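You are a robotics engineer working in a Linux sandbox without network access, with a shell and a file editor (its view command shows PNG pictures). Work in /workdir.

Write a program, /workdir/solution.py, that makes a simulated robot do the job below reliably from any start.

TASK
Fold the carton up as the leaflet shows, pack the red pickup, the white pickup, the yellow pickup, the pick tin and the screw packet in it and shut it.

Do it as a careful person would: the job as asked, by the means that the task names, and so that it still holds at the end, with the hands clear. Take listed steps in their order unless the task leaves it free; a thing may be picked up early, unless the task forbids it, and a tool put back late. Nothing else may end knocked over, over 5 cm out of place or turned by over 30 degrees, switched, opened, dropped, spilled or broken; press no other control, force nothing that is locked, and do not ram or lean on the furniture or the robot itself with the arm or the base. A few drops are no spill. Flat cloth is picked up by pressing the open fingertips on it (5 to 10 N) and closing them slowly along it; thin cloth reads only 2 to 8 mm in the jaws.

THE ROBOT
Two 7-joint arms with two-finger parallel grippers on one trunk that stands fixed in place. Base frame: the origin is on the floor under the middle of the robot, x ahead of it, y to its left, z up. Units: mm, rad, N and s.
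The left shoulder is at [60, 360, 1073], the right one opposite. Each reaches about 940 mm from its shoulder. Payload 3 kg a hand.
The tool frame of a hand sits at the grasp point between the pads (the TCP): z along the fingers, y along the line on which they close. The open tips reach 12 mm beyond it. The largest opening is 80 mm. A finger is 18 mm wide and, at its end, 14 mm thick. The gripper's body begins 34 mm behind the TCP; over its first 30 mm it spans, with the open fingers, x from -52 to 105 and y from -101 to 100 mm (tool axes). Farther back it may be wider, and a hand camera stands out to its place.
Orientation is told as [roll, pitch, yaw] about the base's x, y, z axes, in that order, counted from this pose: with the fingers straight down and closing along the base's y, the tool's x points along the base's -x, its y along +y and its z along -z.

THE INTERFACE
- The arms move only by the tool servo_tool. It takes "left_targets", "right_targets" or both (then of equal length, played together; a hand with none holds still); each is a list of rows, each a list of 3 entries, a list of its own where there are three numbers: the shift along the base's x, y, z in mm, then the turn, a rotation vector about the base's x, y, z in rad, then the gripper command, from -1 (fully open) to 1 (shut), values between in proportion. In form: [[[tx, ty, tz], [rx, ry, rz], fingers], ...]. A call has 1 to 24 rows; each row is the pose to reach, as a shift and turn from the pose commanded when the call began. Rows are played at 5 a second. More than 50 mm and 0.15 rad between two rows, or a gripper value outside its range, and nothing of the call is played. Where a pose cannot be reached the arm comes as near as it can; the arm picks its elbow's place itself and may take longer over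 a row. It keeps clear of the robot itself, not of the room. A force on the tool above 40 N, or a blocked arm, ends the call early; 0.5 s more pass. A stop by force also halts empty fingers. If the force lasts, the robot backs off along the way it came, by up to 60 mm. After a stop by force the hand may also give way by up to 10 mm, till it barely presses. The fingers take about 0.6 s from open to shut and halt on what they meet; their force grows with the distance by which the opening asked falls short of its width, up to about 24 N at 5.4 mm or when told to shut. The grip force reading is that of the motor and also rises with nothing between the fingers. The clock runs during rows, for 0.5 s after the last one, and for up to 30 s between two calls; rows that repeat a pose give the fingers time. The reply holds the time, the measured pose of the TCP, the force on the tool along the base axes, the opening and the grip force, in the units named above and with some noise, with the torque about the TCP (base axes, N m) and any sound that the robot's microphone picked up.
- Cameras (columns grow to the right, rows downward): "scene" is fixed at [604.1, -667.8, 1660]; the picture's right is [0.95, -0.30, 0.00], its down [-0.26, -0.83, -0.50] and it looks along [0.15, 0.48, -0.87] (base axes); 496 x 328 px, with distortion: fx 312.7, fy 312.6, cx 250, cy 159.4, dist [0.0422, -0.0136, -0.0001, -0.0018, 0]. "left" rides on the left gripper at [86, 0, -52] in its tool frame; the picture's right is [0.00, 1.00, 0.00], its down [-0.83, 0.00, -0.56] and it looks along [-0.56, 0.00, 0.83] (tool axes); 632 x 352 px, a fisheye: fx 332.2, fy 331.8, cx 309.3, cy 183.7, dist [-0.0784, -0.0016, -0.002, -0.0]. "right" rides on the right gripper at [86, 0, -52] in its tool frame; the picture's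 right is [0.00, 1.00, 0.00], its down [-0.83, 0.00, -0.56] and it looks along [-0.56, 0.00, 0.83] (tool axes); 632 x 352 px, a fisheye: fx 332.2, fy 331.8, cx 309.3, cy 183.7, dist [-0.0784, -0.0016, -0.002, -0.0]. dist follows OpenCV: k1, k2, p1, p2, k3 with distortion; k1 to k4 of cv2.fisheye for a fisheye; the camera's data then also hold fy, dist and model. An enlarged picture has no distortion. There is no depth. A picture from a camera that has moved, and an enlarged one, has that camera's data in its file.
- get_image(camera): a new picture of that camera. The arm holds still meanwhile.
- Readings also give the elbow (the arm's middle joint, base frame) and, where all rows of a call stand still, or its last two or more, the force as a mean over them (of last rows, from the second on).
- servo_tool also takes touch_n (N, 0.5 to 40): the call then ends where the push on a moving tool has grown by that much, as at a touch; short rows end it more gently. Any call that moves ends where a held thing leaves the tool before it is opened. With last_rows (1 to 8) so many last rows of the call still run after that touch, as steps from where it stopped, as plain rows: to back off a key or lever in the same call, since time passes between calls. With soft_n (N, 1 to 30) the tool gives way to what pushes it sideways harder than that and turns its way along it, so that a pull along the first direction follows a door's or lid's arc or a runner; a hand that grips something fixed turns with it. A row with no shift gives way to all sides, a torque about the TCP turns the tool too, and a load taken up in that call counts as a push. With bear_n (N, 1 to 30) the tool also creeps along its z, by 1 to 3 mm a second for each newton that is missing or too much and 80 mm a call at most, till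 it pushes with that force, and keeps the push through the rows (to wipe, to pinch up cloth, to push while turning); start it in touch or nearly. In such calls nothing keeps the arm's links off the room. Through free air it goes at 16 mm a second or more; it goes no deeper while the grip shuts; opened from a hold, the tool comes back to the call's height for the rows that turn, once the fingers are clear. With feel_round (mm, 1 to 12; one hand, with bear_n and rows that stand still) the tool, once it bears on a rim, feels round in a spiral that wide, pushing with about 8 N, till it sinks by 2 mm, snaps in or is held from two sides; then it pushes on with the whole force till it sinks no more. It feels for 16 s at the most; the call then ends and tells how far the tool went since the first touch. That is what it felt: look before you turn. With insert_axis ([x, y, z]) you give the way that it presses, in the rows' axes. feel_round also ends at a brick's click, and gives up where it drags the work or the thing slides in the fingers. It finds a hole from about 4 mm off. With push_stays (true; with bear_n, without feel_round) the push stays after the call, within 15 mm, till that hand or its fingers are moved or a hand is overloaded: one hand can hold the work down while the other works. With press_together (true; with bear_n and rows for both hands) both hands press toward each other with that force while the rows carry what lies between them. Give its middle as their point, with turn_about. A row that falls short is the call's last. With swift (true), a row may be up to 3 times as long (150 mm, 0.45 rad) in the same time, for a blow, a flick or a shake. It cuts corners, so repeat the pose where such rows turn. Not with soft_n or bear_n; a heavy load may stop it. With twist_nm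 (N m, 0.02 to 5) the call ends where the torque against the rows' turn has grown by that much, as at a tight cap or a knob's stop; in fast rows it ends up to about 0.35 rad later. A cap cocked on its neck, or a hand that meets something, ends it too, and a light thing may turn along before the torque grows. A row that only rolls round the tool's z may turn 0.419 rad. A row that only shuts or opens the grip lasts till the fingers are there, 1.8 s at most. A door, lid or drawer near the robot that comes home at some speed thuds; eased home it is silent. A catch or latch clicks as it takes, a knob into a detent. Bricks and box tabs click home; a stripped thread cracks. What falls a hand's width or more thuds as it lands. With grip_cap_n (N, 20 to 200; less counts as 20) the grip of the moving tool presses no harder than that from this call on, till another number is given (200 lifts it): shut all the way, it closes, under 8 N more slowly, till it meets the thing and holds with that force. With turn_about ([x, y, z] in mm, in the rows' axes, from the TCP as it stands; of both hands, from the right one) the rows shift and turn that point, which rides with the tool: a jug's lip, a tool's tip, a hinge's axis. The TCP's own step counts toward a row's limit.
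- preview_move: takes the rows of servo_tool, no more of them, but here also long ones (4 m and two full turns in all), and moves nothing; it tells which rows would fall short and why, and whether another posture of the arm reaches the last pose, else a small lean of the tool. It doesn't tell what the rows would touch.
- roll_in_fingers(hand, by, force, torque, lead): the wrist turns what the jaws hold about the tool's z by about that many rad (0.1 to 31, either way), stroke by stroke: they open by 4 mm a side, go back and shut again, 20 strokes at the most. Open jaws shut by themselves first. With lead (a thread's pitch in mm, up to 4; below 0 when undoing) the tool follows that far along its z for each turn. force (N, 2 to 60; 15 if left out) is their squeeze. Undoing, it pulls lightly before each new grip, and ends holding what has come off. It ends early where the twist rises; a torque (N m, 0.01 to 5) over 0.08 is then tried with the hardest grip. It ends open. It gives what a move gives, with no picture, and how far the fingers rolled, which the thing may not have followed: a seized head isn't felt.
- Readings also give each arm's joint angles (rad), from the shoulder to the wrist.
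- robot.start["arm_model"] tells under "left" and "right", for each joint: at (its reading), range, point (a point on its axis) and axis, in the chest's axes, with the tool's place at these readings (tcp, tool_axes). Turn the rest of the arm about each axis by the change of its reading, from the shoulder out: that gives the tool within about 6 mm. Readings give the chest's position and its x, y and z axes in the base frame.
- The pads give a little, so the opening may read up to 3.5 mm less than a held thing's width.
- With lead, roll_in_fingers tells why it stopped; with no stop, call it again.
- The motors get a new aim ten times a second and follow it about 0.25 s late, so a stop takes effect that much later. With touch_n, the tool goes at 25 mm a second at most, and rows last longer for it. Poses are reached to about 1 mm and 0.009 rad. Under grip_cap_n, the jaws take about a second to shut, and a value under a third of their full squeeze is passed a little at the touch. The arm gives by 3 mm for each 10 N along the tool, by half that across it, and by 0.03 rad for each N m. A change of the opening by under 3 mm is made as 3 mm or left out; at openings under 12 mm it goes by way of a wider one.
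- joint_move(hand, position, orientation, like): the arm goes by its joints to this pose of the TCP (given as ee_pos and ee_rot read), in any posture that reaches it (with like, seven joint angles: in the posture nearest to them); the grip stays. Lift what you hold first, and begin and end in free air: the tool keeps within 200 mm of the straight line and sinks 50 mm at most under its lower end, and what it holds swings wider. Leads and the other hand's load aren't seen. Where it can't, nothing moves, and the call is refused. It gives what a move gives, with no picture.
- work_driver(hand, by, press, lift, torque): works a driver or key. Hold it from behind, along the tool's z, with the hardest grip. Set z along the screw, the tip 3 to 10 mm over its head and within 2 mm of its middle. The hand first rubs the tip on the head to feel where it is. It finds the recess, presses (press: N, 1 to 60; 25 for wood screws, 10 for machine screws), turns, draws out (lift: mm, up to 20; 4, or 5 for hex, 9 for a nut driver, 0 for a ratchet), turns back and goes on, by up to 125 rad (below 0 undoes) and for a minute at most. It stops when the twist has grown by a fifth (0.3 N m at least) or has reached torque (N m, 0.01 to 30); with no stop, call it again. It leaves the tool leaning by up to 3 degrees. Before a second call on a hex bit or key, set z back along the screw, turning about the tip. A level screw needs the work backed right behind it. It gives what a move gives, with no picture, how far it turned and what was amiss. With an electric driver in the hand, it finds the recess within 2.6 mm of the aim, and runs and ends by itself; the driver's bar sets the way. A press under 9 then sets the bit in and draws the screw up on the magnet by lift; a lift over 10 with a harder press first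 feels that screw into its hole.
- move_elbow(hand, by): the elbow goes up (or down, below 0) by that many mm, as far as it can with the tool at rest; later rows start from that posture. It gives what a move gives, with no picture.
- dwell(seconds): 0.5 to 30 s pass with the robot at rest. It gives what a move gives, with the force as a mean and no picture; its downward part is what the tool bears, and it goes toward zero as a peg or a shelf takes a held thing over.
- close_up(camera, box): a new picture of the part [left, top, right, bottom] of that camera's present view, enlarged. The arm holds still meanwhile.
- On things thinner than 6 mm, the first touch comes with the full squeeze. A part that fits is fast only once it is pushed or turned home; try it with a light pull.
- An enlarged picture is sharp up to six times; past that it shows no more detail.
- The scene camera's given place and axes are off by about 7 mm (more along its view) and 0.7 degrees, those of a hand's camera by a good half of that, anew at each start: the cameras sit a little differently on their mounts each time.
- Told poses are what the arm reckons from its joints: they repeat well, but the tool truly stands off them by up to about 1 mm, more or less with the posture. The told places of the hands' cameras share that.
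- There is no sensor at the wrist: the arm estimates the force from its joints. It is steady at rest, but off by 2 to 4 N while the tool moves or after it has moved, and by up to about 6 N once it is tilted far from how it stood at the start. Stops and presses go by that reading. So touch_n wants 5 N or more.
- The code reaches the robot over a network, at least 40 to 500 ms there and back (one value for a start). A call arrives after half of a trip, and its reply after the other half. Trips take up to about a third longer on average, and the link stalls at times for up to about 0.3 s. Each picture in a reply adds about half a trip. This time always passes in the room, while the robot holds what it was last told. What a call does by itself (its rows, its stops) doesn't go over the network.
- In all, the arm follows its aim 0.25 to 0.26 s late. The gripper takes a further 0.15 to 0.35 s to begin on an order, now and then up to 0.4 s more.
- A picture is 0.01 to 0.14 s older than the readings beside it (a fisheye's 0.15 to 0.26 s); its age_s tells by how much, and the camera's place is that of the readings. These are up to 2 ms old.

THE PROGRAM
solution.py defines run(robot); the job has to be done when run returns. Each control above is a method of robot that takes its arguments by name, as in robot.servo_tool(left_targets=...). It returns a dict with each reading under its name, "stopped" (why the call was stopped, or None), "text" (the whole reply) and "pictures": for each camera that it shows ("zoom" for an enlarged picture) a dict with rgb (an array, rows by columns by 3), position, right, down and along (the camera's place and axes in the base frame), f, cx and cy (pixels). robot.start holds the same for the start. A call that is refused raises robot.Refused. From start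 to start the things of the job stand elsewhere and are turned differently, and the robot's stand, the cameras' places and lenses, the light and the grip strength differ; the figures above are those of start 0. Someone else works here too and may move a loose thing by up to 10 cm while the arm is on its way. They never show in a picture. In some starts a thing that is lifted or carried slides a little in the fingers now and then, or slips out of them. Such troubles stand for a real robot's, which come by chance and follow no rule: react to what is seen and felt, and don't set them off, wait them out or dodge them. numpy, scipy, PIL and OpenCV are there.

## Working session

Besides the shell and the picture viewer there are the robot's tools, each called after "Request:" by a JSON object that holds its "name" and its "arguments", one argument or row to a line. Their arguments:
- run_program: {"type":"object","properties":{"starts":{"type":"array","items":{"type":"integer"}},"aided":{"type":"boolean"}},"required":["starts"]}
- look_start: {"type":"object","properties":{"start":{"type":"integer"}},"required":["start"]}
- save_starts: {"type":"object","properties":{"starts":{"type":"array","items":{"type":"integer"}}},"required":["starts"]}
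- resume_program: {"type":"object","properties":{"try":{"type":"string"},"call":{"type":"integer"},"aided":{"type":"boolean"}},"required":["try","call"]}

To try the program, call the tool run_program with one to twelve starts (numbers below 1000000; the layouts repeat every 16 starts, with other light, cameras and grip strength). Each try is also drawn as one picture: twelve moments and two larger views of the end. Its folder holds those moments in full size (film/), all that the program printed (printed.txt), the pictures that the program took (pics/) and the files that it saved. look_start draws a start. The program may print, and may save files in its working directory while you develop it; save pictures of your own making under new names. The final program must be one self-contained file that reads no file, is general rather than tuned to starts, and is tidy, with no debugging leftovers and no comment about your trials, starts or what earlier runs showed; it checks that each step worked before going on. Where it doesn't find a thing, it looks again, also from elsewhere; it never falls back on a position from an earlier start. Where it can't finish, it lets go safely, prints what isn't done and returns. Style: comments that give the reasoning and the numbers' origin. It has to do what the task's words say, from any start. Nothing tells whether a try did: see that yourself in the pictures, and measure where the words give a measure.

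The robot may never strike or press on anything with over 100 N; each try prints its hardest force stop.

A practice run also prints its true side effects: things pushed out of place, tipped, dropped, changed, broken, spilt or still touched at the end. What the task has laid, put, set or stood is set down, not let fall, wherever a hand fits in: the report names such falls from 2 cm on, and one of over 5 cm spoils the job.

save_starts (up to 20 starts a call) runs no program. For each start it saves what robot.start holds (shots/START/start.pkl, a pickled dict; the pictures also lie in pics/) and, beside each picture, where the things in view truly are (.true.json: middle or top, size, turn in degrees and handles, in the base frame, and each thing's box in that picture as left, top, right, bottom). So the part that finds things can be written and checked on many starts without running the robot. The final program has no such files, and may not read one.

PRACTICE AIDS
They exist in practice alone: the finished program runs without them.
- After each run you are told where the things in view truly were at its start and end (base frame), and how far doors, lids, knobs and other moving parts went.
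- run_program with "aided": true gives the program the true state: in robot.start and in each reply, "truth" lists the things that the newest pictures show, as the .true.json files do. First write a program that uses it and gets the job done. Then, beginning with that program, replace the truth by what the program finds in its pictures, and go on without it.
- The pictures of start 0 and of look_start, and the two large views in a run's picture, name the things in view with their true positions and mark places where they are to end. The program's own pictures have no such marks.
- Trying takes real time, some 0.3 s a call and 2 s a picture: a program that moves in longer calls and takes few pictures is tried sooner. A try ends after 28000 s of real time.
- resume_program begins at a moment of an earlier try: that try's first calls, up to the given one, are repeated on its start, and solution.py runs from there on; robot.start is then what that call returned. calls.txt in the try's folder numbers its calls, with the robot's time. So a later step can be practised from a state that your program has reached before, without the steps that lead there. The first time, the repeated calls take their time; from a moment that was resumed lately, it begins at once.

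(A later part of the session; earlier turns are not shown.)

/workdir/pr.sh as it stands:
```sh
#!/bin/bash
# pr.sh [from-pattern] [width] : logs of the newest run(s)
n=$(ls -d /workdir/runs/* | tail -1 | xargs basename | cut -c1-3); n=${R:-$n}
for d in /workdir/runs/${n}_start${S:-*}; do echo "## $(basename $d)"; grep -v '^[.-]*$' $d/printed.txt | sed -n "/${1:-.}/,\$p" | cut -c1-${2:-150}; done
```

```bash
cd /workdir && cp final_118.py solution.py && wc -l solution.py && ls src && diff -r src src_118 | head -300
```

```text
1867 solution.py
a_base.py
b_model.py
c_vision.py
d_hands.py
e_setup.py
f_tray.py
g_lid.py
h_pack.py
i_shut.py
j_job.py
x_try.py
z_dev.py
diff -r src/h_pack.py src_118/h_pack.py
49,58c49
< def behind_fingers(view, hand_pose, points):
<     """Which points the open fingers hide: the rays to them cross the fingers' plane where these stand."""
<     tcp, axes = hand_pose
<     eye = (view.camera()[0] - tcp) @ axes
<     rays = (points - tcp) @ axes - eye
<     crossing = eye + rays * eye[0] / np.maximum(-rays[..., :1], 1e-6)
<     return (abs(crossing[..., 1]) > OPEN / 2) & (crossing[..., 2] < TIP)
< 
< 
< def find_thing(view, hand_pose, thing, outlines, middle, reach):
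---
> def find_thing(view, thing, outlines, middle, reach):
64c55
<     seen = (sample(view.valid, pixels) > 0.99) & ~behind_fingers(view, hand_pose, grid)     # their sides are white
---
>     seen = sample(view.valid, pixels) > 0.99
73c64
<         # White is about 2.5 times as bright as the 75 mm round it, grey cloth 1.5 times; a close hand shades it to 1.6.
---
>         # In the hand's shadow, white is bright only against the 75 mm round it. The mat is pale too, but greener.
75,77c66
<         bright = grey > usual * (1.8 if view.camera()[0][2] - middle[2] > 200 else 1.3)
<         # The mat is pale too, but greener. Where the picture is overexposed, its tint tells nothing.
<         pale = (saturation < 0.22) & (bright & (tint[..., 0] > MAT_TINT[0] + 0.02) | (balanced[..., 1] > 225))
---
>         pale = (saturation < 0.22) & (grey > 1.3 * usual) & (tint[..., 0] > MAT_TINT[0] + 0.02)
111,112c100
<         outlines = [thing] + [thing.on_its_side] * (thing in self.slipped)
<         return find_thing(view, self.hands.measured(LEFT), thing, outlines, middle, reach)
---
>         return find_thing(view, thing, [thing] + [thing.on_its_side] * (thing in self.slipped), middle, reach)
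114c102
<     def look_for(self, things, ruled_out=()):
---
>     def look_for(self, things):
123c111
<                 if found and all(np.linalg.norm(found[0] - place) > 30 for place in ruled_out):
---
>                 if found:
130,131c118
<         ruled_out = []      # where something only looked like it from afar
<         for look in range(6):
---
>         for _ in range(4):
133c120
<                 self.look_for([thing], ruled_out)
---
>                 self.look_for([thing])
143,144d129
<             elif look:
<                 ruled_out.append(place)
234,237d218
<     def parted_at(self):
<         """Where the carried thing has left the fingers, or is about to."""
<         return self.hands.tcp[LEFT] if self.hands.lost_at is None else self.hands.lost_at
< 
287c268
<                 self.seen_at[thing] = vec(*self.parted_at()[:2], self.height(20)), -90      # to look there first
---
>                 del self.seen_at[thing]
290c271
<             if self.is_in_tray(self.parted_at()):
---
>             if self.is_in_tray(self.hands.tcp[LEFT] if self.hands.lost_at is None else self.hands.lost_at):
diff -r src/x_try.py src_118/x_try.py
3a4,8
>     def peek(self, v, share):
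>         t = true_carton(self.spy); c = self.carton
>         pickle.dump(dict(pic=v.picture, mount=v.mount, mat=self.mat[RIGHT], prior=dict(self.carton), true=t and dict(t)), open(f'peek_{self.spy.n}.pkl', 'wb'))
>         self.report(f'peek{self.spy.n} q{share:.2f} back {c["back"]:.0f} lid {c["lid"]:.0f} /', RIGHT, K)
> 
5c10
<         self.dropped = set(); self.rng = np.random.default_rng(int(self.hands.reading['clock'] * 10)); self.pack()
---
>         self.dropped = set(); self.pack()
8,14c13,23
<         first = thing.name not in self.dropped; self.dropped.add(thing.name)
<         if not first or self.rng.random() > 0.6: return super().lower_into_tray(thing, axes)
<         H = self.hands; up = H.tcp[LEFT] + UP * 26; high = WALL + CARD + 24 + self.GRIP_AT + TIP
<         a, b = self.carton.place(0, 150, high), self.carton.place(*thing.slot, high)
<         H.go(LEFT, to(up, mm=8), to(vec(*a[:2], up[2]), axes, mm=25), to(a, mm=25))
<         t = self.rng.uniform(0.55, 1.05)
<         H.go(LEFT, to(a + (b - a) * t, mm=25), to(opening=thing.width + 10, wait=0.8)); print('  DROP', thing.name, round(t, 2))
---
>         if not hasattr(self, 'dropped') or thing.name in self.dropped: return super().lower_into_tray(thing, axes)
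>         self.dropped.add(thing.name); H = self.hands; T = self.spy.truth
>         up = H.tcp[LEFT] + UP * 26; high = self.height(93)
>         H.go(LEFT, to(up, mm=8))
>         def at(name, d, yaw=0):
>             t = T[name]; a = wrap(t['yaw'], 180) % 180
>             return [to(vec(*(vec(*t['centre']) + turn(UP * a) @ vec(*d, 0))[:2], up[2]), pointing(a - 180 + yaw))]
>         def tray(x, y, yaw, z): return [to(vec(*up[:2], high)), to(vec(*self.carton.place(x, y, 0)[:2], high), self.axes(yaw)), to(self.carton.place(x, y, z))]
>         legs = {'screw packet': lambda: at('yellow pickup', (10, 12)), 'yellow pickup': lambda: at('white pickup', (0, 24)),
>                 'pick tin': lambda: tray(56, 48, -50, 93), 'white pickup': lambda: tray(0, 108, 0, 75), 'red pickup': lambda: tray(-20, 62, -90, 93)}[thing.name]()
>         H.go(LEFT, *legs, to(opening=70, wait=0.8)); print('  DROP', thing.name)
15a25,32
> 
>     def shut2(self):
>         self.skip = 1; self.shut()
> 
>     def tuck_flap(self):
>         if getattr(self, 'skip', 0): self.skip = 0; self.hands.go(RIGHT, *[to(*self.astride(g), mm=3, deg=2.3) for g in (40, 34, 28, 22, 16, 10)]); return
>         super().tuck_flap()
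> 
```

```bash
cd /workdir && cat src/h_pack.py
```

```text
# ---------------------------------------------------------------- the things to pack

THING_HEIGHT = 16.5
BOARD = 9.0                     # the board that they lie on is this thick
MAT_TINT = (-0.05, -0.035)      # as it reads when white things read white


class Outline:
    """A thing as seen from above: a rectangle, or a disc if it is as long as it is wide."""

    def __init__(self, length, width):
        self.length, self.width, self.round = length, width, length == width

    def outside(self, offsets, yaw):
        """How far these offsets from its middle lie outside it when it is turned by yaw, and whether past an end."""
        x, y, _ = np.moveaxis(abs(offsets @ turn(UP * yaw)), -1, 0)
        past_end, past_side = x - self.length / 2, y - self.width / 2
        return np.hypot(x, y) - self.width / 2 if self.round else np.maximum(past_end, past_side), past_end > past_side

    def patterns(self, patch, yaw):
        """Weights that average a top view over its top, and over a rim round that."""
        beyond, at_end = self.outside(patch, yaw)
        rim = (beyond > 3) & (beyond < 12)
        # The ends weigh as much as the sides, so that a long strip such as the table's border doesn't match.
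        top, ends, sides = (np.float32(part / part.sum()) for part in (beyond < 0, rim & at_end, rim & ~at_end))
        return top, (ends + sides) / 2


class Thing(Outline):
    """Its hues (None: white), the size of its top, and where and at which yaw of the hand it is set in the tray."""

    def __init__(self, name, hues, length, width, slot, yaw=-90):
        super().__init__(length, width)
        self.name, self.hues, self.slot, self.yaw = name, hues, slot, yaw
        self.on_its_side = Outline(length + 4, THING_HEIGHT + 5)       # some of its other faces show as well


# The slots leave a finger's room beside each thing, and keep clear of the back ears, the wings and the flap.
# The tin's is the farthest from the left shoulder, so there the hand is turned to be able to lean toward that.
THINGS = [Thing('red pickup', (-14, 17), 70, 17.5, (-45, 28)),
          Thing('white pickup', None, 70, 17.5, (-5, 28)),
          Thing('yellow pickup', (32, 72), 70, 17.5, (35, 28)),
          Thing('pick tin', (162, 198), 47, 47, (25, -46), yaw=-50),
          Thing('screw packet', (244, 295), 52, 36, (-40, -42))]


def behind_fingers(view, hand_pose, points):
    """Which points the open fingers hide: the rays to them cross the fingers' plane where these stand."""
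    tcp, axes = hand_pose
    eye = (view.camera()[0] - tcp) @ axes
    rays = (points - tcp) @ axes - eye
    crossing = eye + rays * eye[0] / np.maximum(-rays[..., :1], 1e-6)
    return (abs(crossing[..., 1]) > OPEN / 2) & (crossing[..., 2] < TIP)


def find_thing(view, hand_pose, thing, outlines, middle, reach):
    """Look for a thing up to `reach` round this point, at its height. Returns its place and turn, or None."""
    step, half = 1.5, 51
    patch = table_grid((-half, half + 1), (-half, half + 1), 0, step)
    grid = table_grid((-reach - half, reach + half), (-reach - half, reach + half), 0, step) + middle
    pixels = view.project(grid)
    seen = (sample(view.valid, pixels) > 0.99) & ~behind_fingers(view, hand_pose, grid)     # their sides are white
    if not seen.any():
        return None
    tint = np.clip(sample(view.tint, pixels) + MAT_TINT, -0.9, 0.9)
    balanced = np.insert((1 + tint) / (1 - tint), 1, 1, -1) * (sample(view.rgb[..., 1], pixels) * seen)[..., None]
    hue, saturation, _ = cv2.split(cv2.cvtColor(np.float32(balanced), cv2.COLOR_RGB2HSV))
    grey = np.minimum(balanced.min(2), 255)
    usual = np.median(grey[seen])
    if thing.hues is None:
        # White is about 2.5 times as bright as the 75 mm round it, grey cloth 1.5 times; a close hand shades it to 1.6.
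        usual = np.minimum(usual, cv2.medianBlur(np.uint8(np.where(seen, grey, usual)), 51))
        bright = grey > usual * (1.8 if view.camera()[0][2] - middle[2] > 200 else 1.3)
        # The mat is pale too, but greener. Where the picture is overexposed, its tint tells nothing.
        pale = (saturation < 0.22) & (bright & (tint[..., 0] > MAT_TINT[0] + 0.02) | (balanced[..., 1] > 225))
        colours = [pale]
    else:
        pale = (saturation < 0.22) & (grey > 1.3 * usual)       # print, poles and glare
        # Yellow differs from card only in being stronger, so it is also looked for at a higher saturation.
        fits = (hue - thing.hues[0]) % 360 < thing.hues[1] - thing.hues[0]
        colours = [fits & (saturation > least) for least in (0.17, 0.45)]
    best, found = 0.6, None
    for outline, yaw in [(o, yaw) for o in outlines for yaw in ([-90] if o.round else range(-180, 0, 3))]:
        top, rim = outline.patterns(patch, yaw)
        for colour in colours:
            scores = (cv2.matchTemplate(np.float32(colour | pale), top - 1.5 * rim, cv2.TM_CCORR)
                      * np.minimum(cv2.matchTemplate(np.float32(colour), top, cv2.TM_CCORR) / 0.3, 1))
            _, score, _, (column, row) = cv2.minMaxLoc(cv2.GaussianBlur(scores, (0, 0), 1))
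            if score > best:
                best, found = score, (grid[row + len(patch) // 2, column + len(patch) // 2], yaw)
    global LAST; LAST = best  # DEV
    return found


class Packer(LidFolder):
    """Step 9 of the leaflet. The left hand packs, and the right one keeps its camera on the tray."""

    GRIP_AT = 4.5           # the fingertips stay this far over a thing's foot, so that the palm clears the walls
    LEEWAY = 8              # between a thing and each open finger; the looks are good to 3 mm

    def __init__(self, robot):
        super().__init__(robot)
        self.seen_at = {}       # thing -> its place and turn
        self.slipped = set()
        self.let_in = set()     # the things that left the fingers over the tray
        self.to_redo = {}       # a thing that fell -> how many more goes it gets at being set down properly

    def find(self, view, thing, middle, reach):
        outlines = [thing] + [thing.on_its_side] * (thing in self.slipped)
        return find_thing(view, self.hands.measured(LEFT), thing, outlines, middle, reach)

    def look_for(self, things, ruled_out=()):
        """Look over the table from above, part by part, till these things are found."""
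        for thing in things:
            self.seen_at.pop(thing, None)
        for x, y in ((190, 170), (190, 20), (100, -110), (190, 320), (300, 170), (80, 120)):
            over = within_reach(self.front.place(x, y, 230), 715)       # it is less this high up, and leaning out
            view = self.view_from(LEFT, over, self.front.axes @ pointing(-90, 0, -15))
            for thing in things:
                found = thing not in self.seen_at and self.find(view, thing, self.front.place(x, y - 40, 20), 230)
                if found and all(np.linalg.norm(found[0] - place) > 30 for place in ruled_out):
                    self.seen_at[thing] = found
            if all(thing in self.seen_at for thing in things):
                return

    def sight(self, thing):
        """Look at a thing from right above. It may have been moved since it was last seen, or have slipped."""
        ruled_out = []      # where something only looked like it from afar
        for look in range(6):
            if thing not in self.seen_at:
                self.look_for([thing], ruled_out)
            if thing not in self.seen_at:
                break
            place, yaw = self.seen_at.pop(thing)
            view = self.view_from(LEFT, within_reach(place, UPRIGHT_REACH) + UP * 80, pointing(yaw), over=90)
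            found = self.find(view, thing, place, 90)
            if found:
                self.seen_at[thing] = found
                if np.linalg.norm(found[0] - place) < 25 and abs(wrap(found[1] - yaw, 180)) < 30:
                    return True
            elif look:
                ruled_out.append(place)
        return False

    def in_tray(self, place):
        return (place - self.carton.place(0, 0, 0)) @ self.carton.axes

    def is_in_tray(self, place):
        return abs(self.in_tray(place)[:2]).max() < HALF

    def off_limits(self, thing, margin=0):
        """How far a thing lies outside the room that the wings (|x| over 76) and the flap (y over 73) leave free."""
        place, yaw = self.seen_at[thing]
        extent = abs(turn(UP * (yaw - self.carton['yaw']) * (not thing.round))) @ vec(thing.length, thing.width, 0) / 2
        middle = self.in_tray(place) * (1, 1, 0)
        self.note(thing, middle, margin)  # DEV
        return middle - np.clip(middle, vec(-76, -88, -99) + extent + margin, vec(76, 73, 99) - extent - margin)

    # -- where the tray stands

    def packing_place(self):
        """If the table stands far off, the tray is left to overhang it a little, so that the slots are in reach."""
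        return self.tray_place(inset=np.clip(630 - self.front['x'], 72, 98))

    def tray_stands_at(self, goal):
        """The right camera sees the tray only to about 8 mm from here, so it just checks what the left hand knows."""
        def is_near(other):
            return (np.linalg.norm(self.in_tray(other.place(0, 0, 0))) < 13
                    and abs(wrap(self.carton['yaw'] - other['yaw'])) < 4)

        known = self.carton
        self.observe(RIGHT, (0, -260, 250), (90, 0, 0), {'back': (10, 60)}, over=250)
        if not is_near(known):
            return False
        self.carton = known
        return is_near(goal)

    def stand_tray_at(self, goal):
        self.achieve('standing the tray in its place', lambda: self.tray_stands_at(goal),
                     lambda _: self.leave_tray_at(goal))

    # -- moving the things

    def feel_down(self, slow_from):
        """Lower the left hand till it touches, gently from that height of its tips on. Returns their height."""
        (x, y, _), tips = self.hands.tcp[LEFT], leading(self.hands.axes[LEFT], -UP)[2]
        legs = [to(vec(x, y, self.height(z) - tips), mm=mm) for z, mm in ((slow_from, 5), (-6, 2))
                if self.height(z) - tips < self.hands.tcp[LEFT][2]]
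        self.hands.go(LEFT, *legs, touch_n=7)
        return self.hands.tcp[LEFT][2] + tips - self.height(0)

    def drag(self, thing, shift, aside=0):
        """Slide a thing with the shut fingertips on its top; they have more friction on it than it has below."""
        place, yaw = self.seen_at[thing]
        spot = place + aside
        if self.is_in_tray(place):      # the fingers keep off the walls
            spot = self.carton.place(*np.clip(self.in_tray(spot), -62, 62))
        x, y, _ = spot - SHOULDER[LEFT]
        axes = pointing(math.degrees(math.atan2(y, x)) - 180, *lean_to_reach(spot))
        above = vec(*spot[:2], self.height(WALL + 8)) - leading(axes, -UP)
        self.hands.travel(LEFT, above, axes, 0, self.height(90))
        self.feel_down(BOARD + THING_HEIGHT + 6)
        tcp, shift = self.hands.tcp[LEFT] - UP * 5 * GIVE, shift * (1, 1, 0)
        self.hands.go(LEFT, to(tcp, mm=2), to(tcp + shift, mm=5))
        self.report(f'dragged {shift.round()}', LEFT, ())
        self.lift_off(LEFT, 70)
        self.seen_at[thing] = place + shift, yaw

    def way_clear(self, thing):
        """The shortest shift that gives both fingers room beside a thing, which may have landed close to another."""
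        place, yaw = self.seen_at[thing]
        view, side = self.view(LEFT), -1 if self.is_in_tray(place) else 1
        others = [(other, self.find(view, other, place, 110)) for other in THINGS if other is not thing]
        lengthwise, across = swing(EX, EY, yaw), swing(EY, -EX, yaw)
        fingers = place + np.outer((-1, 1), across) * (thing.width / 2 + self.LEEWAY + FINGER / 2)
        rim = place + np.array([lengthwise * cos(angle) * thing.length / 2 + across * sin(angle) * thing.width / 2
                                for angle in range(0, 360, 30)])

        def gap(points):        # the walls take up from 79 to 88 mm off the tray's middle
            gaps = [other.outside(points - found[0], found[1])[0] for other, found in others if found]
            return np.min(gaps + [side * (abs(self.in_tray(points)[:, :2]).max(1) - 83.5) - 4.5])

        def merit(shift):       # 10 mm round a finger's middle are enough; nor should it run into anything
            return min(gap(fingers + shift), 10) + 2 * min(gap(rim + shift / 2), gap(rim + shift), 0)

        shifts = [swing(EX, EY, angle) * length for length in (15, 30, 45, 60) for angle in range(0, 360, 30)]
        return max([np.zeros(3)] + [shift for shift in shifts if reach_of(place + shift) < UPRIGHT_REACH], key=merit)

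    def holds(self, thing):
        return THING_HEIGHT - 5 < self.hands.width(LEFT) < thing.width + 5

    def parted_at(self):
        """Where the carried thing has left the fingers, or is about to."""
        return self.hands.tcp[LEFT] if self.hands.lost_at is None else self.hands.lost_at

    def release(self):
        self.loaded.clear()
        self.hands.go(LEFT, to(opening=self.hands.width(LEFT) + 9, wait=0.8),
                      to(self.hands.tcp[LEFT] + UP * 20, mm=8), to(self.hands.tcp[LEFT] + UP * 70, mm=25))

    def lower_into_tray(self, thing, axes):
        """Carry what the hand holds to its slot and down, till it rests on the base or on another thing."""
        # It stays just clear of the other things as long as it can, so that it wouldn't fall far.
        # Over the wall it has 24 mm to spare, in case it has slid or tilted in the fingers.
        lifted, high = self.hands.tcp[LEFT] + UP * 26, WALL + CARD + 24 + self.GRIP_AT + TIP
        before_wall = to(self.carton.place(0, 150, lifted[2] - self.height(0)), axes, mm=25)
        self.hands.go(LEFT, to(lifted, mm=8), *([before_wall] if self.in_tray(lifted)[1] > 150 else []))
        for share in (1, 0.8, 0.6):     # if it lands on an ear or a wall, try nearer to the middle
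            if not self.holds(thing):
                break
            slot = self.carton.place(*vec(*thing.slot) * share, high)
            self.hands.go(LEFT, to(vec(*self.hands.tcp[LEFT][:2], slot[2]), mm=25), to(slot, axes, mm=25))
            tips = self.feel_down(CARD + self.GRIP_AT + 12) if self.holds(thing) else np.inf
            if tips < CARD + THING_HEIGHT + self.GRIP_AT + 6:
                self.seen_at[thing] = vec(*slot[:2], self.height(20)), wrap(self.carton['yaw'], 180) - 90
                return
        raise Trouble('it found no room in the tray' if self.holds(thing) else 'it slipped out of the fingers')

    def carry_in(self, thing):
        # It is taken with the lean that its slot needs, so that it stays level all the way.
        place, yaw = self.seen_at[thing]
        upright = pointing(0, *lean_to_reach(self.carton.place(*thing.slot, 0)) @ turn(UP * thing.yaw)[:2, :2])
        axes = turn(UP * yaw) @ upright
        self.hands.travel(LEFT, vec(*place[:2], self.height(WALL + 8 + TIP)), axes, thing.width + 2 * self.LEEWAY,
                          self.height(90))
        self.feel_down(BOARD + 8)
        taken = self.hands.tcp[LEFT] + UP * self.GRIP_AT
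        self.hands.go(LEFT, to(taken, mm=3), to(opening=0, wait=1))
        if not self.holds(thing):
            raise Trouble('it is not in the fingers')
        self.loaded.add(LEFT)
        self.hands.lost_at = None
        try:
            if not self.tray_stands_at(self.packing_place()):
                raise Trouble('the tray has been moved')
            self.lower_into_tray(thing, self.carton.axes @ turn(UP * thing.yaw) @ upright)
            self.to_redo[thing] = 0
        except Trouble:
            if self.holds(thing):       # it goes back to where it was taken
                self.hands.travel(LEFT, taken + UP * 8, axes, 0, self.height(WALL + 45))
                self.feel_down(BOARD + 8)
            else:
                self.slipped.add(thing)
                self.to_redo[thing] = 4
                self.seen_at[thing] = vec(*self.parted_at()[:2], self.height(20)), -90      # to look there first
            raise
        finally:
            if self.is_in_tray(self.parted_at()):
                self.let_in.add(thing)
            self.release()

    def fetch(self, thing, attempt):
        """One go at a thing: carry it to its slot, or first slide it to where the fingers can take it."""
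        place, _ = self.seen_at[thing]
        self.to_redo[thing] = max(self.to_redo.get(thing, 0) - 1, 0)
        if self.is_in_tray(place) and self.off_limits(thing).any():
            return self.drag(thing, self.carton.axes @ -self.off_limits(thing, margin=12))
        if reach_of(place) > UPRIGHT_REACH + 5:
            nearer = within_reach(place, UPRIGHT_REACH - 12) - place
            return self.drag(thing, nearer, unit(nearer) * (thing.width / 2 - 12))      # nearer its edge it might tip
        shift = self.way_clear(thing) if attempt % 2 else np.zeros(3)
        if shift.any():
            self.drag(thing, shift)
        else:
            self.carry_in(thing)

    def pack(self):
        def is_packed(thing):
            self.stand_tray_at(self.packing_place())
            if self.sight(thing):
                return not self.off_limits(thing).any() and not self.to_redo.get(thing)
            if thing not in self.let_in:
                raise Trouble('it was not found')
            print(f'The {thing.name} went into the tray and is nowhere else, but cannot be made out in there.')
            return True

        def pack_one(thing):
            self.achieve(f'packing the {thing.name}', lambda: is_packed(thing), lambda n: self.fetch(thing, n), tries=9)

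        def turn_of(thing):
            """Those nearest to the tray go first, and what has to be drawn nearer waits till its way is clear."""
            if thing not in self.seen_at:
                return np.inf, 0
            place, _ = self.seen_at[thing]
            return max(reach_of(place), UPRIGHT_REACH - 7), np.linalg.norm(self.in_tray(place))

        self.leave_tray_at(self.packing_place())
        self.stand_tray_at(self.packing_place())
        self.look_for(THINGS)
        order = sorted(THINGS, key=turn_of)
        for thing in order:
            with contextlib.suppress(Trouble):      # it gets another turn when the others are out of its way
                pack_one(thing)
        for thing in order:                         # this round also finds what a later one has knocked aside
            pack_one(thing)
        self.stand_tray_at(self.tray_place())
```

```bash
cd /workdir && for s in 100 108; do echo "=== $s"; R=120 S=$s ./pr.sh "." 200 | sed -n '/== pack2/,$p' | head -90; done
```

```text
=== 100
== pack2 call 341 t818
  see346 r q0.73 627 -133 -0.1 err -2.7 -2.9 -0.1 BA36/35
  see352 r q0.73 628 -132 -0.1 err -2.3 -1.6 -0.1 BA35/35
  thing355 screw packet 653 136 -81 r634 q0.86 in 22 267 err 0.8 0.5 -1 z757 tilt0
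   felt 7.7 e[-1 1 0] F[0 -2 2] w52 d 0 0 0
  see362 r q0.76 628 -132 -0.1 err -2.3 -1.8 -0.1 BA35/35
  DROP screw packet 0.64
Trouble with packing the screw packet: test drop.
  see369 r q0.74 627 -133 -0.1 err -2.6 -2.6 -0.1 BA36/35
  thing373 screw packet 603 -101 -90 r712 q0.93 in -27 29 err -0.3 2.0 0 z751 tilt0
  thing373 screw packet 603 -101 -90 r712 q0.93 in -27 29 err -0.3 2.0 0 z751 tilt0
   felt 2.4 e[0 0 0] F[0 -1 1] w52 d 0 0 0
  see382 r q0.46 628 -134 -0.2 err -2.2 -3.7 -0.2 BA36/35
   felt 7.0 e[-1 1 0] F[-1 -2 1] w35 d 0 0 0
  see390 r q0.48 622 -158 -1.2 err -4.9 -28.1 -1.2 BA42/35
  see394 l q0.52 624 -173 -0.5 err -3.1 -43.1 -0.5 BA28/35
  see402 r q0.79 630 -132 -0.2 err -2.5 -2.4 -0.2 BA35/35
  thing405 screw packet 591 -169 -90 r750 q0.93 in -39 -39 err 0.0 3.8 1 z751 tilt0
  see408 r q0.62 629 -134 -0.3 err -2.9 -4.4 -0.3 BA35/35
  thing411 yellow pickup 714 189 -72 r676 q0.91 in 84 319 err 0.3 1.0 0 z758 tilt0
   felt 7.8 e[-0 0 0] F[1 -1 2] w34 d 2 0 0
  see418 r q0.79 630 -132 -0.2 err -2.3 -1.5 -0.2 BA34/35
  DROP yellow pickup 0.74
Trouble with packing the yellow pickup: test drop.
  see425 r q0.72 627 -143 0.8 err -2.0 -3.2 -0.2 BA34/34
  see429 l q0.72 629 -139 0.6 err -0.3 1.1 -0.4 BA28/34
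  see437 r q0.76 627 -133 -0.0 err -1.7 -2.8 -0.0 BA34/34
  thing443 yellow pickup 654 -94 -87 r748 q0.76 in 24 36 err -0.9 -0.1 -1 z752 tilt0
  thing443 yellow pickup 654 -94 -87 r748 q0.76 in 24 36 err -0.9 -0.1 -1 z752 tilt0
   felt 2.1 e[1 0 0] F[-1 -2 2] w34 d 0 0 0
  see452 r q0.48 629 -132 -0.2 err -1.4 -1.6 -0.2 BA33/34
   felt 6.5 e[-0 -0 0] F[-1 -1 2] w18 d 0 0 0
  see460 r q0.73 628 -134 -0.2 err -2.1 -3.6 -0.2 BA34/34
  thing464 yellow pickup 665 -99 -90 r759 q0.84 in 35 31 err 0.7 3.6 0 z752 tilt0
  see467 r q0.75 628 -133 -0.2 err -2.0 -3.0 -0.2 BA34/34
  thing470 pick tin 630 213 -90 r589 q0.93 in -0 343 err -0.7 -0.0 0 z757 tilt0
   felt 8.2 e[-1 1 0] F[-0 -1 2] w63 d 0 0 0
  see477 r q0.78 628 -132 -0.1 err -2.1 -2.2 -0.1 BA34/34
  DROP pick tin 1.01
Trouble with packing the pick tin: test drop.
  see484 r q0.75 628 -132 -0.1 err -2.5 -2.4 -0.1 BA34/34
  thing488 pick tin 655 -179 -90 r802 q0.90 in 25 -48 err 0.8 2.4 0 z751 tilt0
  thing488 pick tin 655 -179 -90 r802 q0.90 in 25 -48 err 0.8 2.4 0 z751 tilt0
   felt 18.0 e[0 1 0] F[-1 -2 4] w0 d 0 0 0
   dragged [-17.  15.   0.] e[-0 -0 3] F[1 -3 5] w0 d 0 0 0
  see497 r q0.60 627 -132 -0.1 err -2.6 -2.1 -0.1 BA33/34
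  thing502 pick tin 638 -164 -90 r780 q0.90 in 9 -33 err 1.2 3.5 0 z751 tilt0
  thing502 pick tin 638 -164 -90 r780 q0.90 in 9 -33 err 1.2 3.5 0 z751 tilt0
   felt 18.0 e[-0 0 0] F[-1 -1 2] w63 d 0 0 0
Trouble with packing the pick tin: it is not in the fingers.
  see510 r q0.71 628 -132 -0.1 err -2.2 -2.0 -0.1 BA33/34
  thing514 pick tin 638 -164 -90 r780 q0.90 in 9 -33 err 1.2 3.5 0 z751 tilt0
  thing514 pick tin 638 -164 -90 r780 q0.90 in 9 -33 err 1.2 3.5 0 z751 tilt0
   felt 17.8 e[-0 0 0] F[-1 -0 1] w0 d 0 0 0
   dragged [15.  0.  0.] e[-0 -0 3] F[-3 0 6] w0 d 0 0 0
  see525 r q0.55 628 -132 -0.1 err -2.1 -1.8 -0.1 BA33/34
  thing530 pick tin 652 -165 -90 r791 q0.90 in 22 -35 err 0.7 2.0 0 z751 tilt0
  thing530 pick tin 652 -165 -90 r791 q0.90 in 22 -35 err 0.7 2.0 0 z751 tilt0
   felt 18.2 e[-0 1 0] F[0 -2 1] w63 d 0 0 0
Trouble with packing the pick tin: it is not in the fingers.
  see538 r q0.68 628 -133 -0.1 err -2.3 -2.8 -0.1 BA34/34
  thing542 pick tin 652 -165 -90 r791 q0.89 in 22 -35 err 0.7 2.0 0 z751 tilt0
  see545 r q0.62 629 -133 -0.2 err -1.3 -2.6 -0.2 BA34/34
  thing548 white pickup 768 210 -78 r724 q0.94 in 138 341 err 0.3 -2.0 1 z758 tilt0
   felt 7.9 e[-0 1 0] F[0 -2 3] w34 d 0 0 0
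  see555 r q0.77 628 -132 -0.0 err -2.2 -2.5 -0.0 BA34/34
  DROP white pickup 1.04
Trouble with packing the white pickup: test drop.
  see562 r q0.75 628 -133 -0.1 err -2.3 -3.1 -0.1 BA34/34
  thing566 white pickup 623 -108 -90 r732 q0.86 in -7 22 err 0.0 0.7 1 z752 tilt0
  thing566 white pickup 623 -108 -90 r732 q0.86 in -7 22 err 0.0 0.7 1 z752 tilt0
   felt 19.1 e[-0 -0 0] F[-0 -2 1] w0 d 0 0 0
   dragged [-7. 13.  0.] e[0 -0 3] F[1 -2 5] w0 d 0 0 0
  see577 r q0.79 628 -133 -0.1 err -2.3 -3.2 -0.1 BA34/34
  thing582 white pickup 616 -97 -90 r719 q0.82 in -14 33 err 0.5 0.2 1 z752 tilt0
  thing582 white pickup 616 -97 -90 r719 q0.82 in -14 33 err 0.5 0.2 1 z752 tilt0
   felt 2.2 e[-1 -0 0] F[0 -2 1] w33 d 0 0 0
  see589 r q0.52 628 -134 -0.2 err -2.0 -3.6 -0.2 BA34/34
   felt 7.0 e[-0 0 0] F[-1 -1 3] w18 d 0 0 0
  see597 r q0.75 628 -132 -0.1 err -1.9 -2.5 -0.1 BA34/34
  thing601 white pickup 625 -102 -90 r730 q0.87 in -5 28 err -0.3 0.8 0 z752 tilt0
  see604 r q0.79 628 -133 -0.1 err -1.9 -2.5 -0.1 BA34/34
  thing607 red pickup 821 235 -72 r771 q0.90 in 190 366 err -1.2 0.5 -2 z758 tilt0
   felt 7.9 e[-0 1 0] F[-1 -0 3] w34 d 0 0 0
  see614 r q0.83 628 -132 -0.0 err -2.0 -2.2 -0.0 BA33/34
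  DROP red pickup 0.8
Trouble with packing the red pickup: test drop.
  see621 r q0.77 628 -132 -0.1 err -2.1 -2.4 -0.1 BA33/34
The red pickup went into the tray and is nowhere else, but cannot be made out in there.
  see658 r q0.75 628 -131 -0.1 err -1.8 -1.4 -0.1 BA33/34
=== 108
== pack2 call 325 t826
  see330 r q0.80 627 -133 0.3 err -2.5 -3.4 0.3 BA36/36
  see336 r q0.82 627 -132 0.2 err -2.1 -2.1 0.2 BA35/36
  thing339 red pickup 679 93 -87 r674 q0.90 in 50 223 err 0.8 -1.3 -1 z758 tilt0
   felt 8.4 e[1 -0 0] F[0 -0 3] w34 d 1 0 0
  see346 r q0.86 627 -132 0.2 err -2.1 -2.0 0.2 BA35/36
  DROP red pickup 0.66
Trouble with packing the red pickup: test drop.
  see353 r q0.76 627 -132 0.3 err -2.4 -3.1 0.3 BA35/35
The red pickup went into the tray and is nowhere else, but cannot be made out in there.
  see390 r q0.81 627 -132 0.2 err -2.1 -2.6 0.2 BA35/35
  thing393 white pickup 736 97 -96 r725 q0.85 in 107 228 err -0.2 -4.8 -1 z758 tilt0
   felt 8.6 e[0 0 0] F[2 -1 2] w34 d 1 1 0
  see400 r q0.83 627 -132 0.3 err -2.1 -3.3 0.3 BA35/35
  DROP white pickup 0.91
Trouble with packing the white pickup: test drop.
  see407 r q0.79 627 -132 0.3 err -2.3 -2.9 0.3 BA35/35
The white pickup went into the tray and is nowhere else, but cannot be made out in there.
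  see441 r q0.80 627 -132 0.3 err -2.4 -2.9 0.3 BA35/35
  thing444 yellow pickup 794 108 -90 r776 q0.90 in 165 239 err 0.3 -1.3 -2 z758 tilt0
   felt 8.6 e[0 -0 0] F[-0 -0 3] w33 d 1 1 0
  see451 r q0.84 627 -131 0.3 err -2.1 -2.2 0.3 BA35/35
   felt 6.8 e[1 -1 0] F[2 -0 2] w18 d 1 1 0
  see459 r q0.77 627 -133 0.2 err -1.9 -3.7 0.2 BA36/35
  thing463 yellow pickup 663 -98 -90 r758 q0.86 in 35 32 err -0.6 3.0 0 z752 tilt0
  see466 r q0.83 627 -132 0.3 err -1.9 -3.2 0.3 BA35/35
  thing469 screw packet 868 142 -90 r837 q0.84 in 238 274 err -0.2 -0.8 6 z757 tilt0
   felt 24.4 e[1 0 0] F[0 -1 3] w0 d 1 1 0
   dragged [-55.  15.   0.] e[-0 -0 -0] F[0 -2 4] w0 d 1 1 0
  see477 r q0.82 627 -132 0.3 err -2.3 -2.9 0.3 BA35/35
  thing484 screw packet 851 148 -102 r819 q0.84 in 221 279 err 1.6 -0.0 -2 z757 tilt0
   felt 24.3 e[0 -0 0] F[1 0 4] w0 d 1 1 0
   dragged [-37.  10.   0.] e[2 -1 5] F[5 -4 8] w0 d 1 1 0
  see492 r q0.82 627 -132 0.3 err -2.3 -2.9 0.3 BA35/35
  thing496 screw packet 836 150 -102 r804 q0.86 in 206 282 err 0.9 -0.5 0 z757 tilt0
   felt 24.3 e[1 -0 0] F[0 -0 2] w0 d 1 1 0
   dragged [-23.   6.   0.] e[1 -0 3] F[4 -2 8] w0 d 1 1 0
  see504 r q0.75 627 -132 0.3 err -2.4 -3.4 0.3 BA35/35
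  thing508 screw packet 824 154 -102 r791 q0.78 in 194 285 err 0.5 -0.4 -1 z757 tilt0
   felt 8.3 e[1 -0 0] F[1 -0 2] w52 d 1 1 0
  see517 r q0.82 627 -131 0.4 err -2.3 -2.2 0.4 BA35/35
  DROP screw packet 0.56
Trouble with packing the screw packet: test drop.
  see524 r q0.77 627 -132 0.4 err -2.4 -2.8 0.4 BA35/35
  thing531 screw packet 579 -100 -63 r694 q0.67 in -49 30 err 6.2 -6.4 -6 z761 tilt90
  thing531 screw packet 579 -100 -63 r694 q0.67 in -49 30 err 6.2 -6.4 -6 z761 tilt90
   felt 38.3 e[-0 0 0] F[0 -1 2] w0 d 1 1 0
   dragged [13. -0.  0.] e[0 -0 3] F[-4 -0 9] w0 d 3 1 0
  see540 r q0.80 629 -133 0.3 err -2.3 -3.8 0.3 BA35/35
  thing545 screw packet 582 -104 -63 r698 q0.73 in -47 27 err 1.8 -8.6 -7 z761 tilt90
  thing545 screw packet 582 -104 -63 r698 q0.73 in -47 27 err 1.8 -8.6 -7 z761 tilt90
   felt 38.0 e[-0 0 0] F[2 -0 2] w0 d 3 1 0
   dragged [ 30. -52.   0.] e[-0 0 -0] F[1 -0 1] w0 d 3 0 0
  see556 r q0.76 628 -132 0.3 err -2.5 -1.9 0.3 BA34/35
  thing561 screw packet 607 -144 -51 r744 q0.85 in -21 -13 err 7.3 -14.6 40 z769 tilt90
  thing561 screw packet 607 -144 -51 r744 q0.85 in -21 -13 err 7.3 -14.6 40 z769 tilt90
   felt 19.6 e[1 -0 0] F[0 -1 1] w52 d 3 0 0
  see568 r q0.53 628 -133 0.2 err -2.6 -3.2 0.2 BA35/35
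   felt 23.9 e[0 0 0] F[0 -1 3] w15 d 3 0 0
  see576 r q0.69 629 -133 0.3 err -2.5 -2.5 0.3 BA34/35
  thing580 screw packet 588 -174 -87 r751 q0.78 in -40 -43 err 0.1 -18.7 5 z769 tilt90
  see583 r q0.60 628 -133 0.3 err -2.7 -3.5 0.3 BA35/35
  thing586 pick tin 868 63 -90 r861 q0.83 in 239 194 err 0.8 -1.3 0 z757 tilt0
   felt 24.4 e[1 -0 0] F[-0 -1 2] w0 d 3 0 0
   dragged [-76.  28.   0.] e[1 -1 3] F[2 -3 6] w0 d 3 0 0
  see594 r q0.84 629 -131 0.3 err -2.1 -0.9 0.3 BA34/35
  thing598 pick tin 792 91 -90 r780 q0.85 in 163 222 err 0.0 0.6 0 z757 tilt0
   felt 8.4 e[0 0 0] F[1 -0 3] w63 d 3 0 0
  see607 r q0.82 629 -131 0.3 err -2.1 -0.5 0.3 BA34/35
  DROP pick tin 0.92
Trouble with packing the pick tin: test drop.
  see614 r q0.79 629 -132 0.2 err -2.2 -2.0 0.2 BA34/35
  thing618 pick tin 644 -170 -90 r788 q0.78 in 16 -39 err 0.6 2.1 0 z751 tilt0
  thing618 pick tin 644 -170 -90 r788 q0.78 in 16 -39 err 0.6 2.1 0 z751 tilt0
   felt 21.5 e[0 0 0] F[2 -2 2] w63 d 3 0 0
Trouble with packing the pick tin: it is not in the fingers.
  see626 r q0.75 629 -132 0.3 err -2.3 -2.1 0.3 BA34/35
  thing630 pick tin 644 -170 -90 r788 q0.83 in 16 -39 err 0.6 2.1 0 z751 tilt0
  thing630 pick tin 644 -170 -90 r788 q0.83 in 16 -39 err 0.6 2.1 0 z751 tilt0
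   felt 10.3 e[0 0 0] F[1 -2 3] w63 d 3 0 0
  see639 r q0.48 630 -132 -0.1 err -0.7 -1.6 -0.1 BA34/35
   felt 14.6 e[1 0 0] F[1 -0 3] w44 d 3 0 0
  see647 r q0.53 629 -133 0.2 err -2.4 -2.7 0.2 BA34/35
  thing651 pick tin 656 -177 -90 r802 q0.85 in 28 -46 err 0.1 1.5 0 z751 tilt0
  see654 r q0.64 630 -132 0.0 err -1.3 -2.1 0.0 BA34/35
The red pickup went into the tray and is nowhere else, but cannot be made out in there.
  see681 r q0.77 629 -131 0.3 err -2.3 -1.3 0.3 BA34/35
  thing690 white pickup 629 -96 -90 r729 q0.77 in 0 34 err 1.7 -1.3 0 z752 tilt0
  thing690 white pickup 629 -96 -90 r729 q0.77 in 0 34 err 1.7 -1.3 0 z752 tilt0
   felt 19.5 e[1 -1 0] F[1 -2 4] w34 d 3 0 0
```

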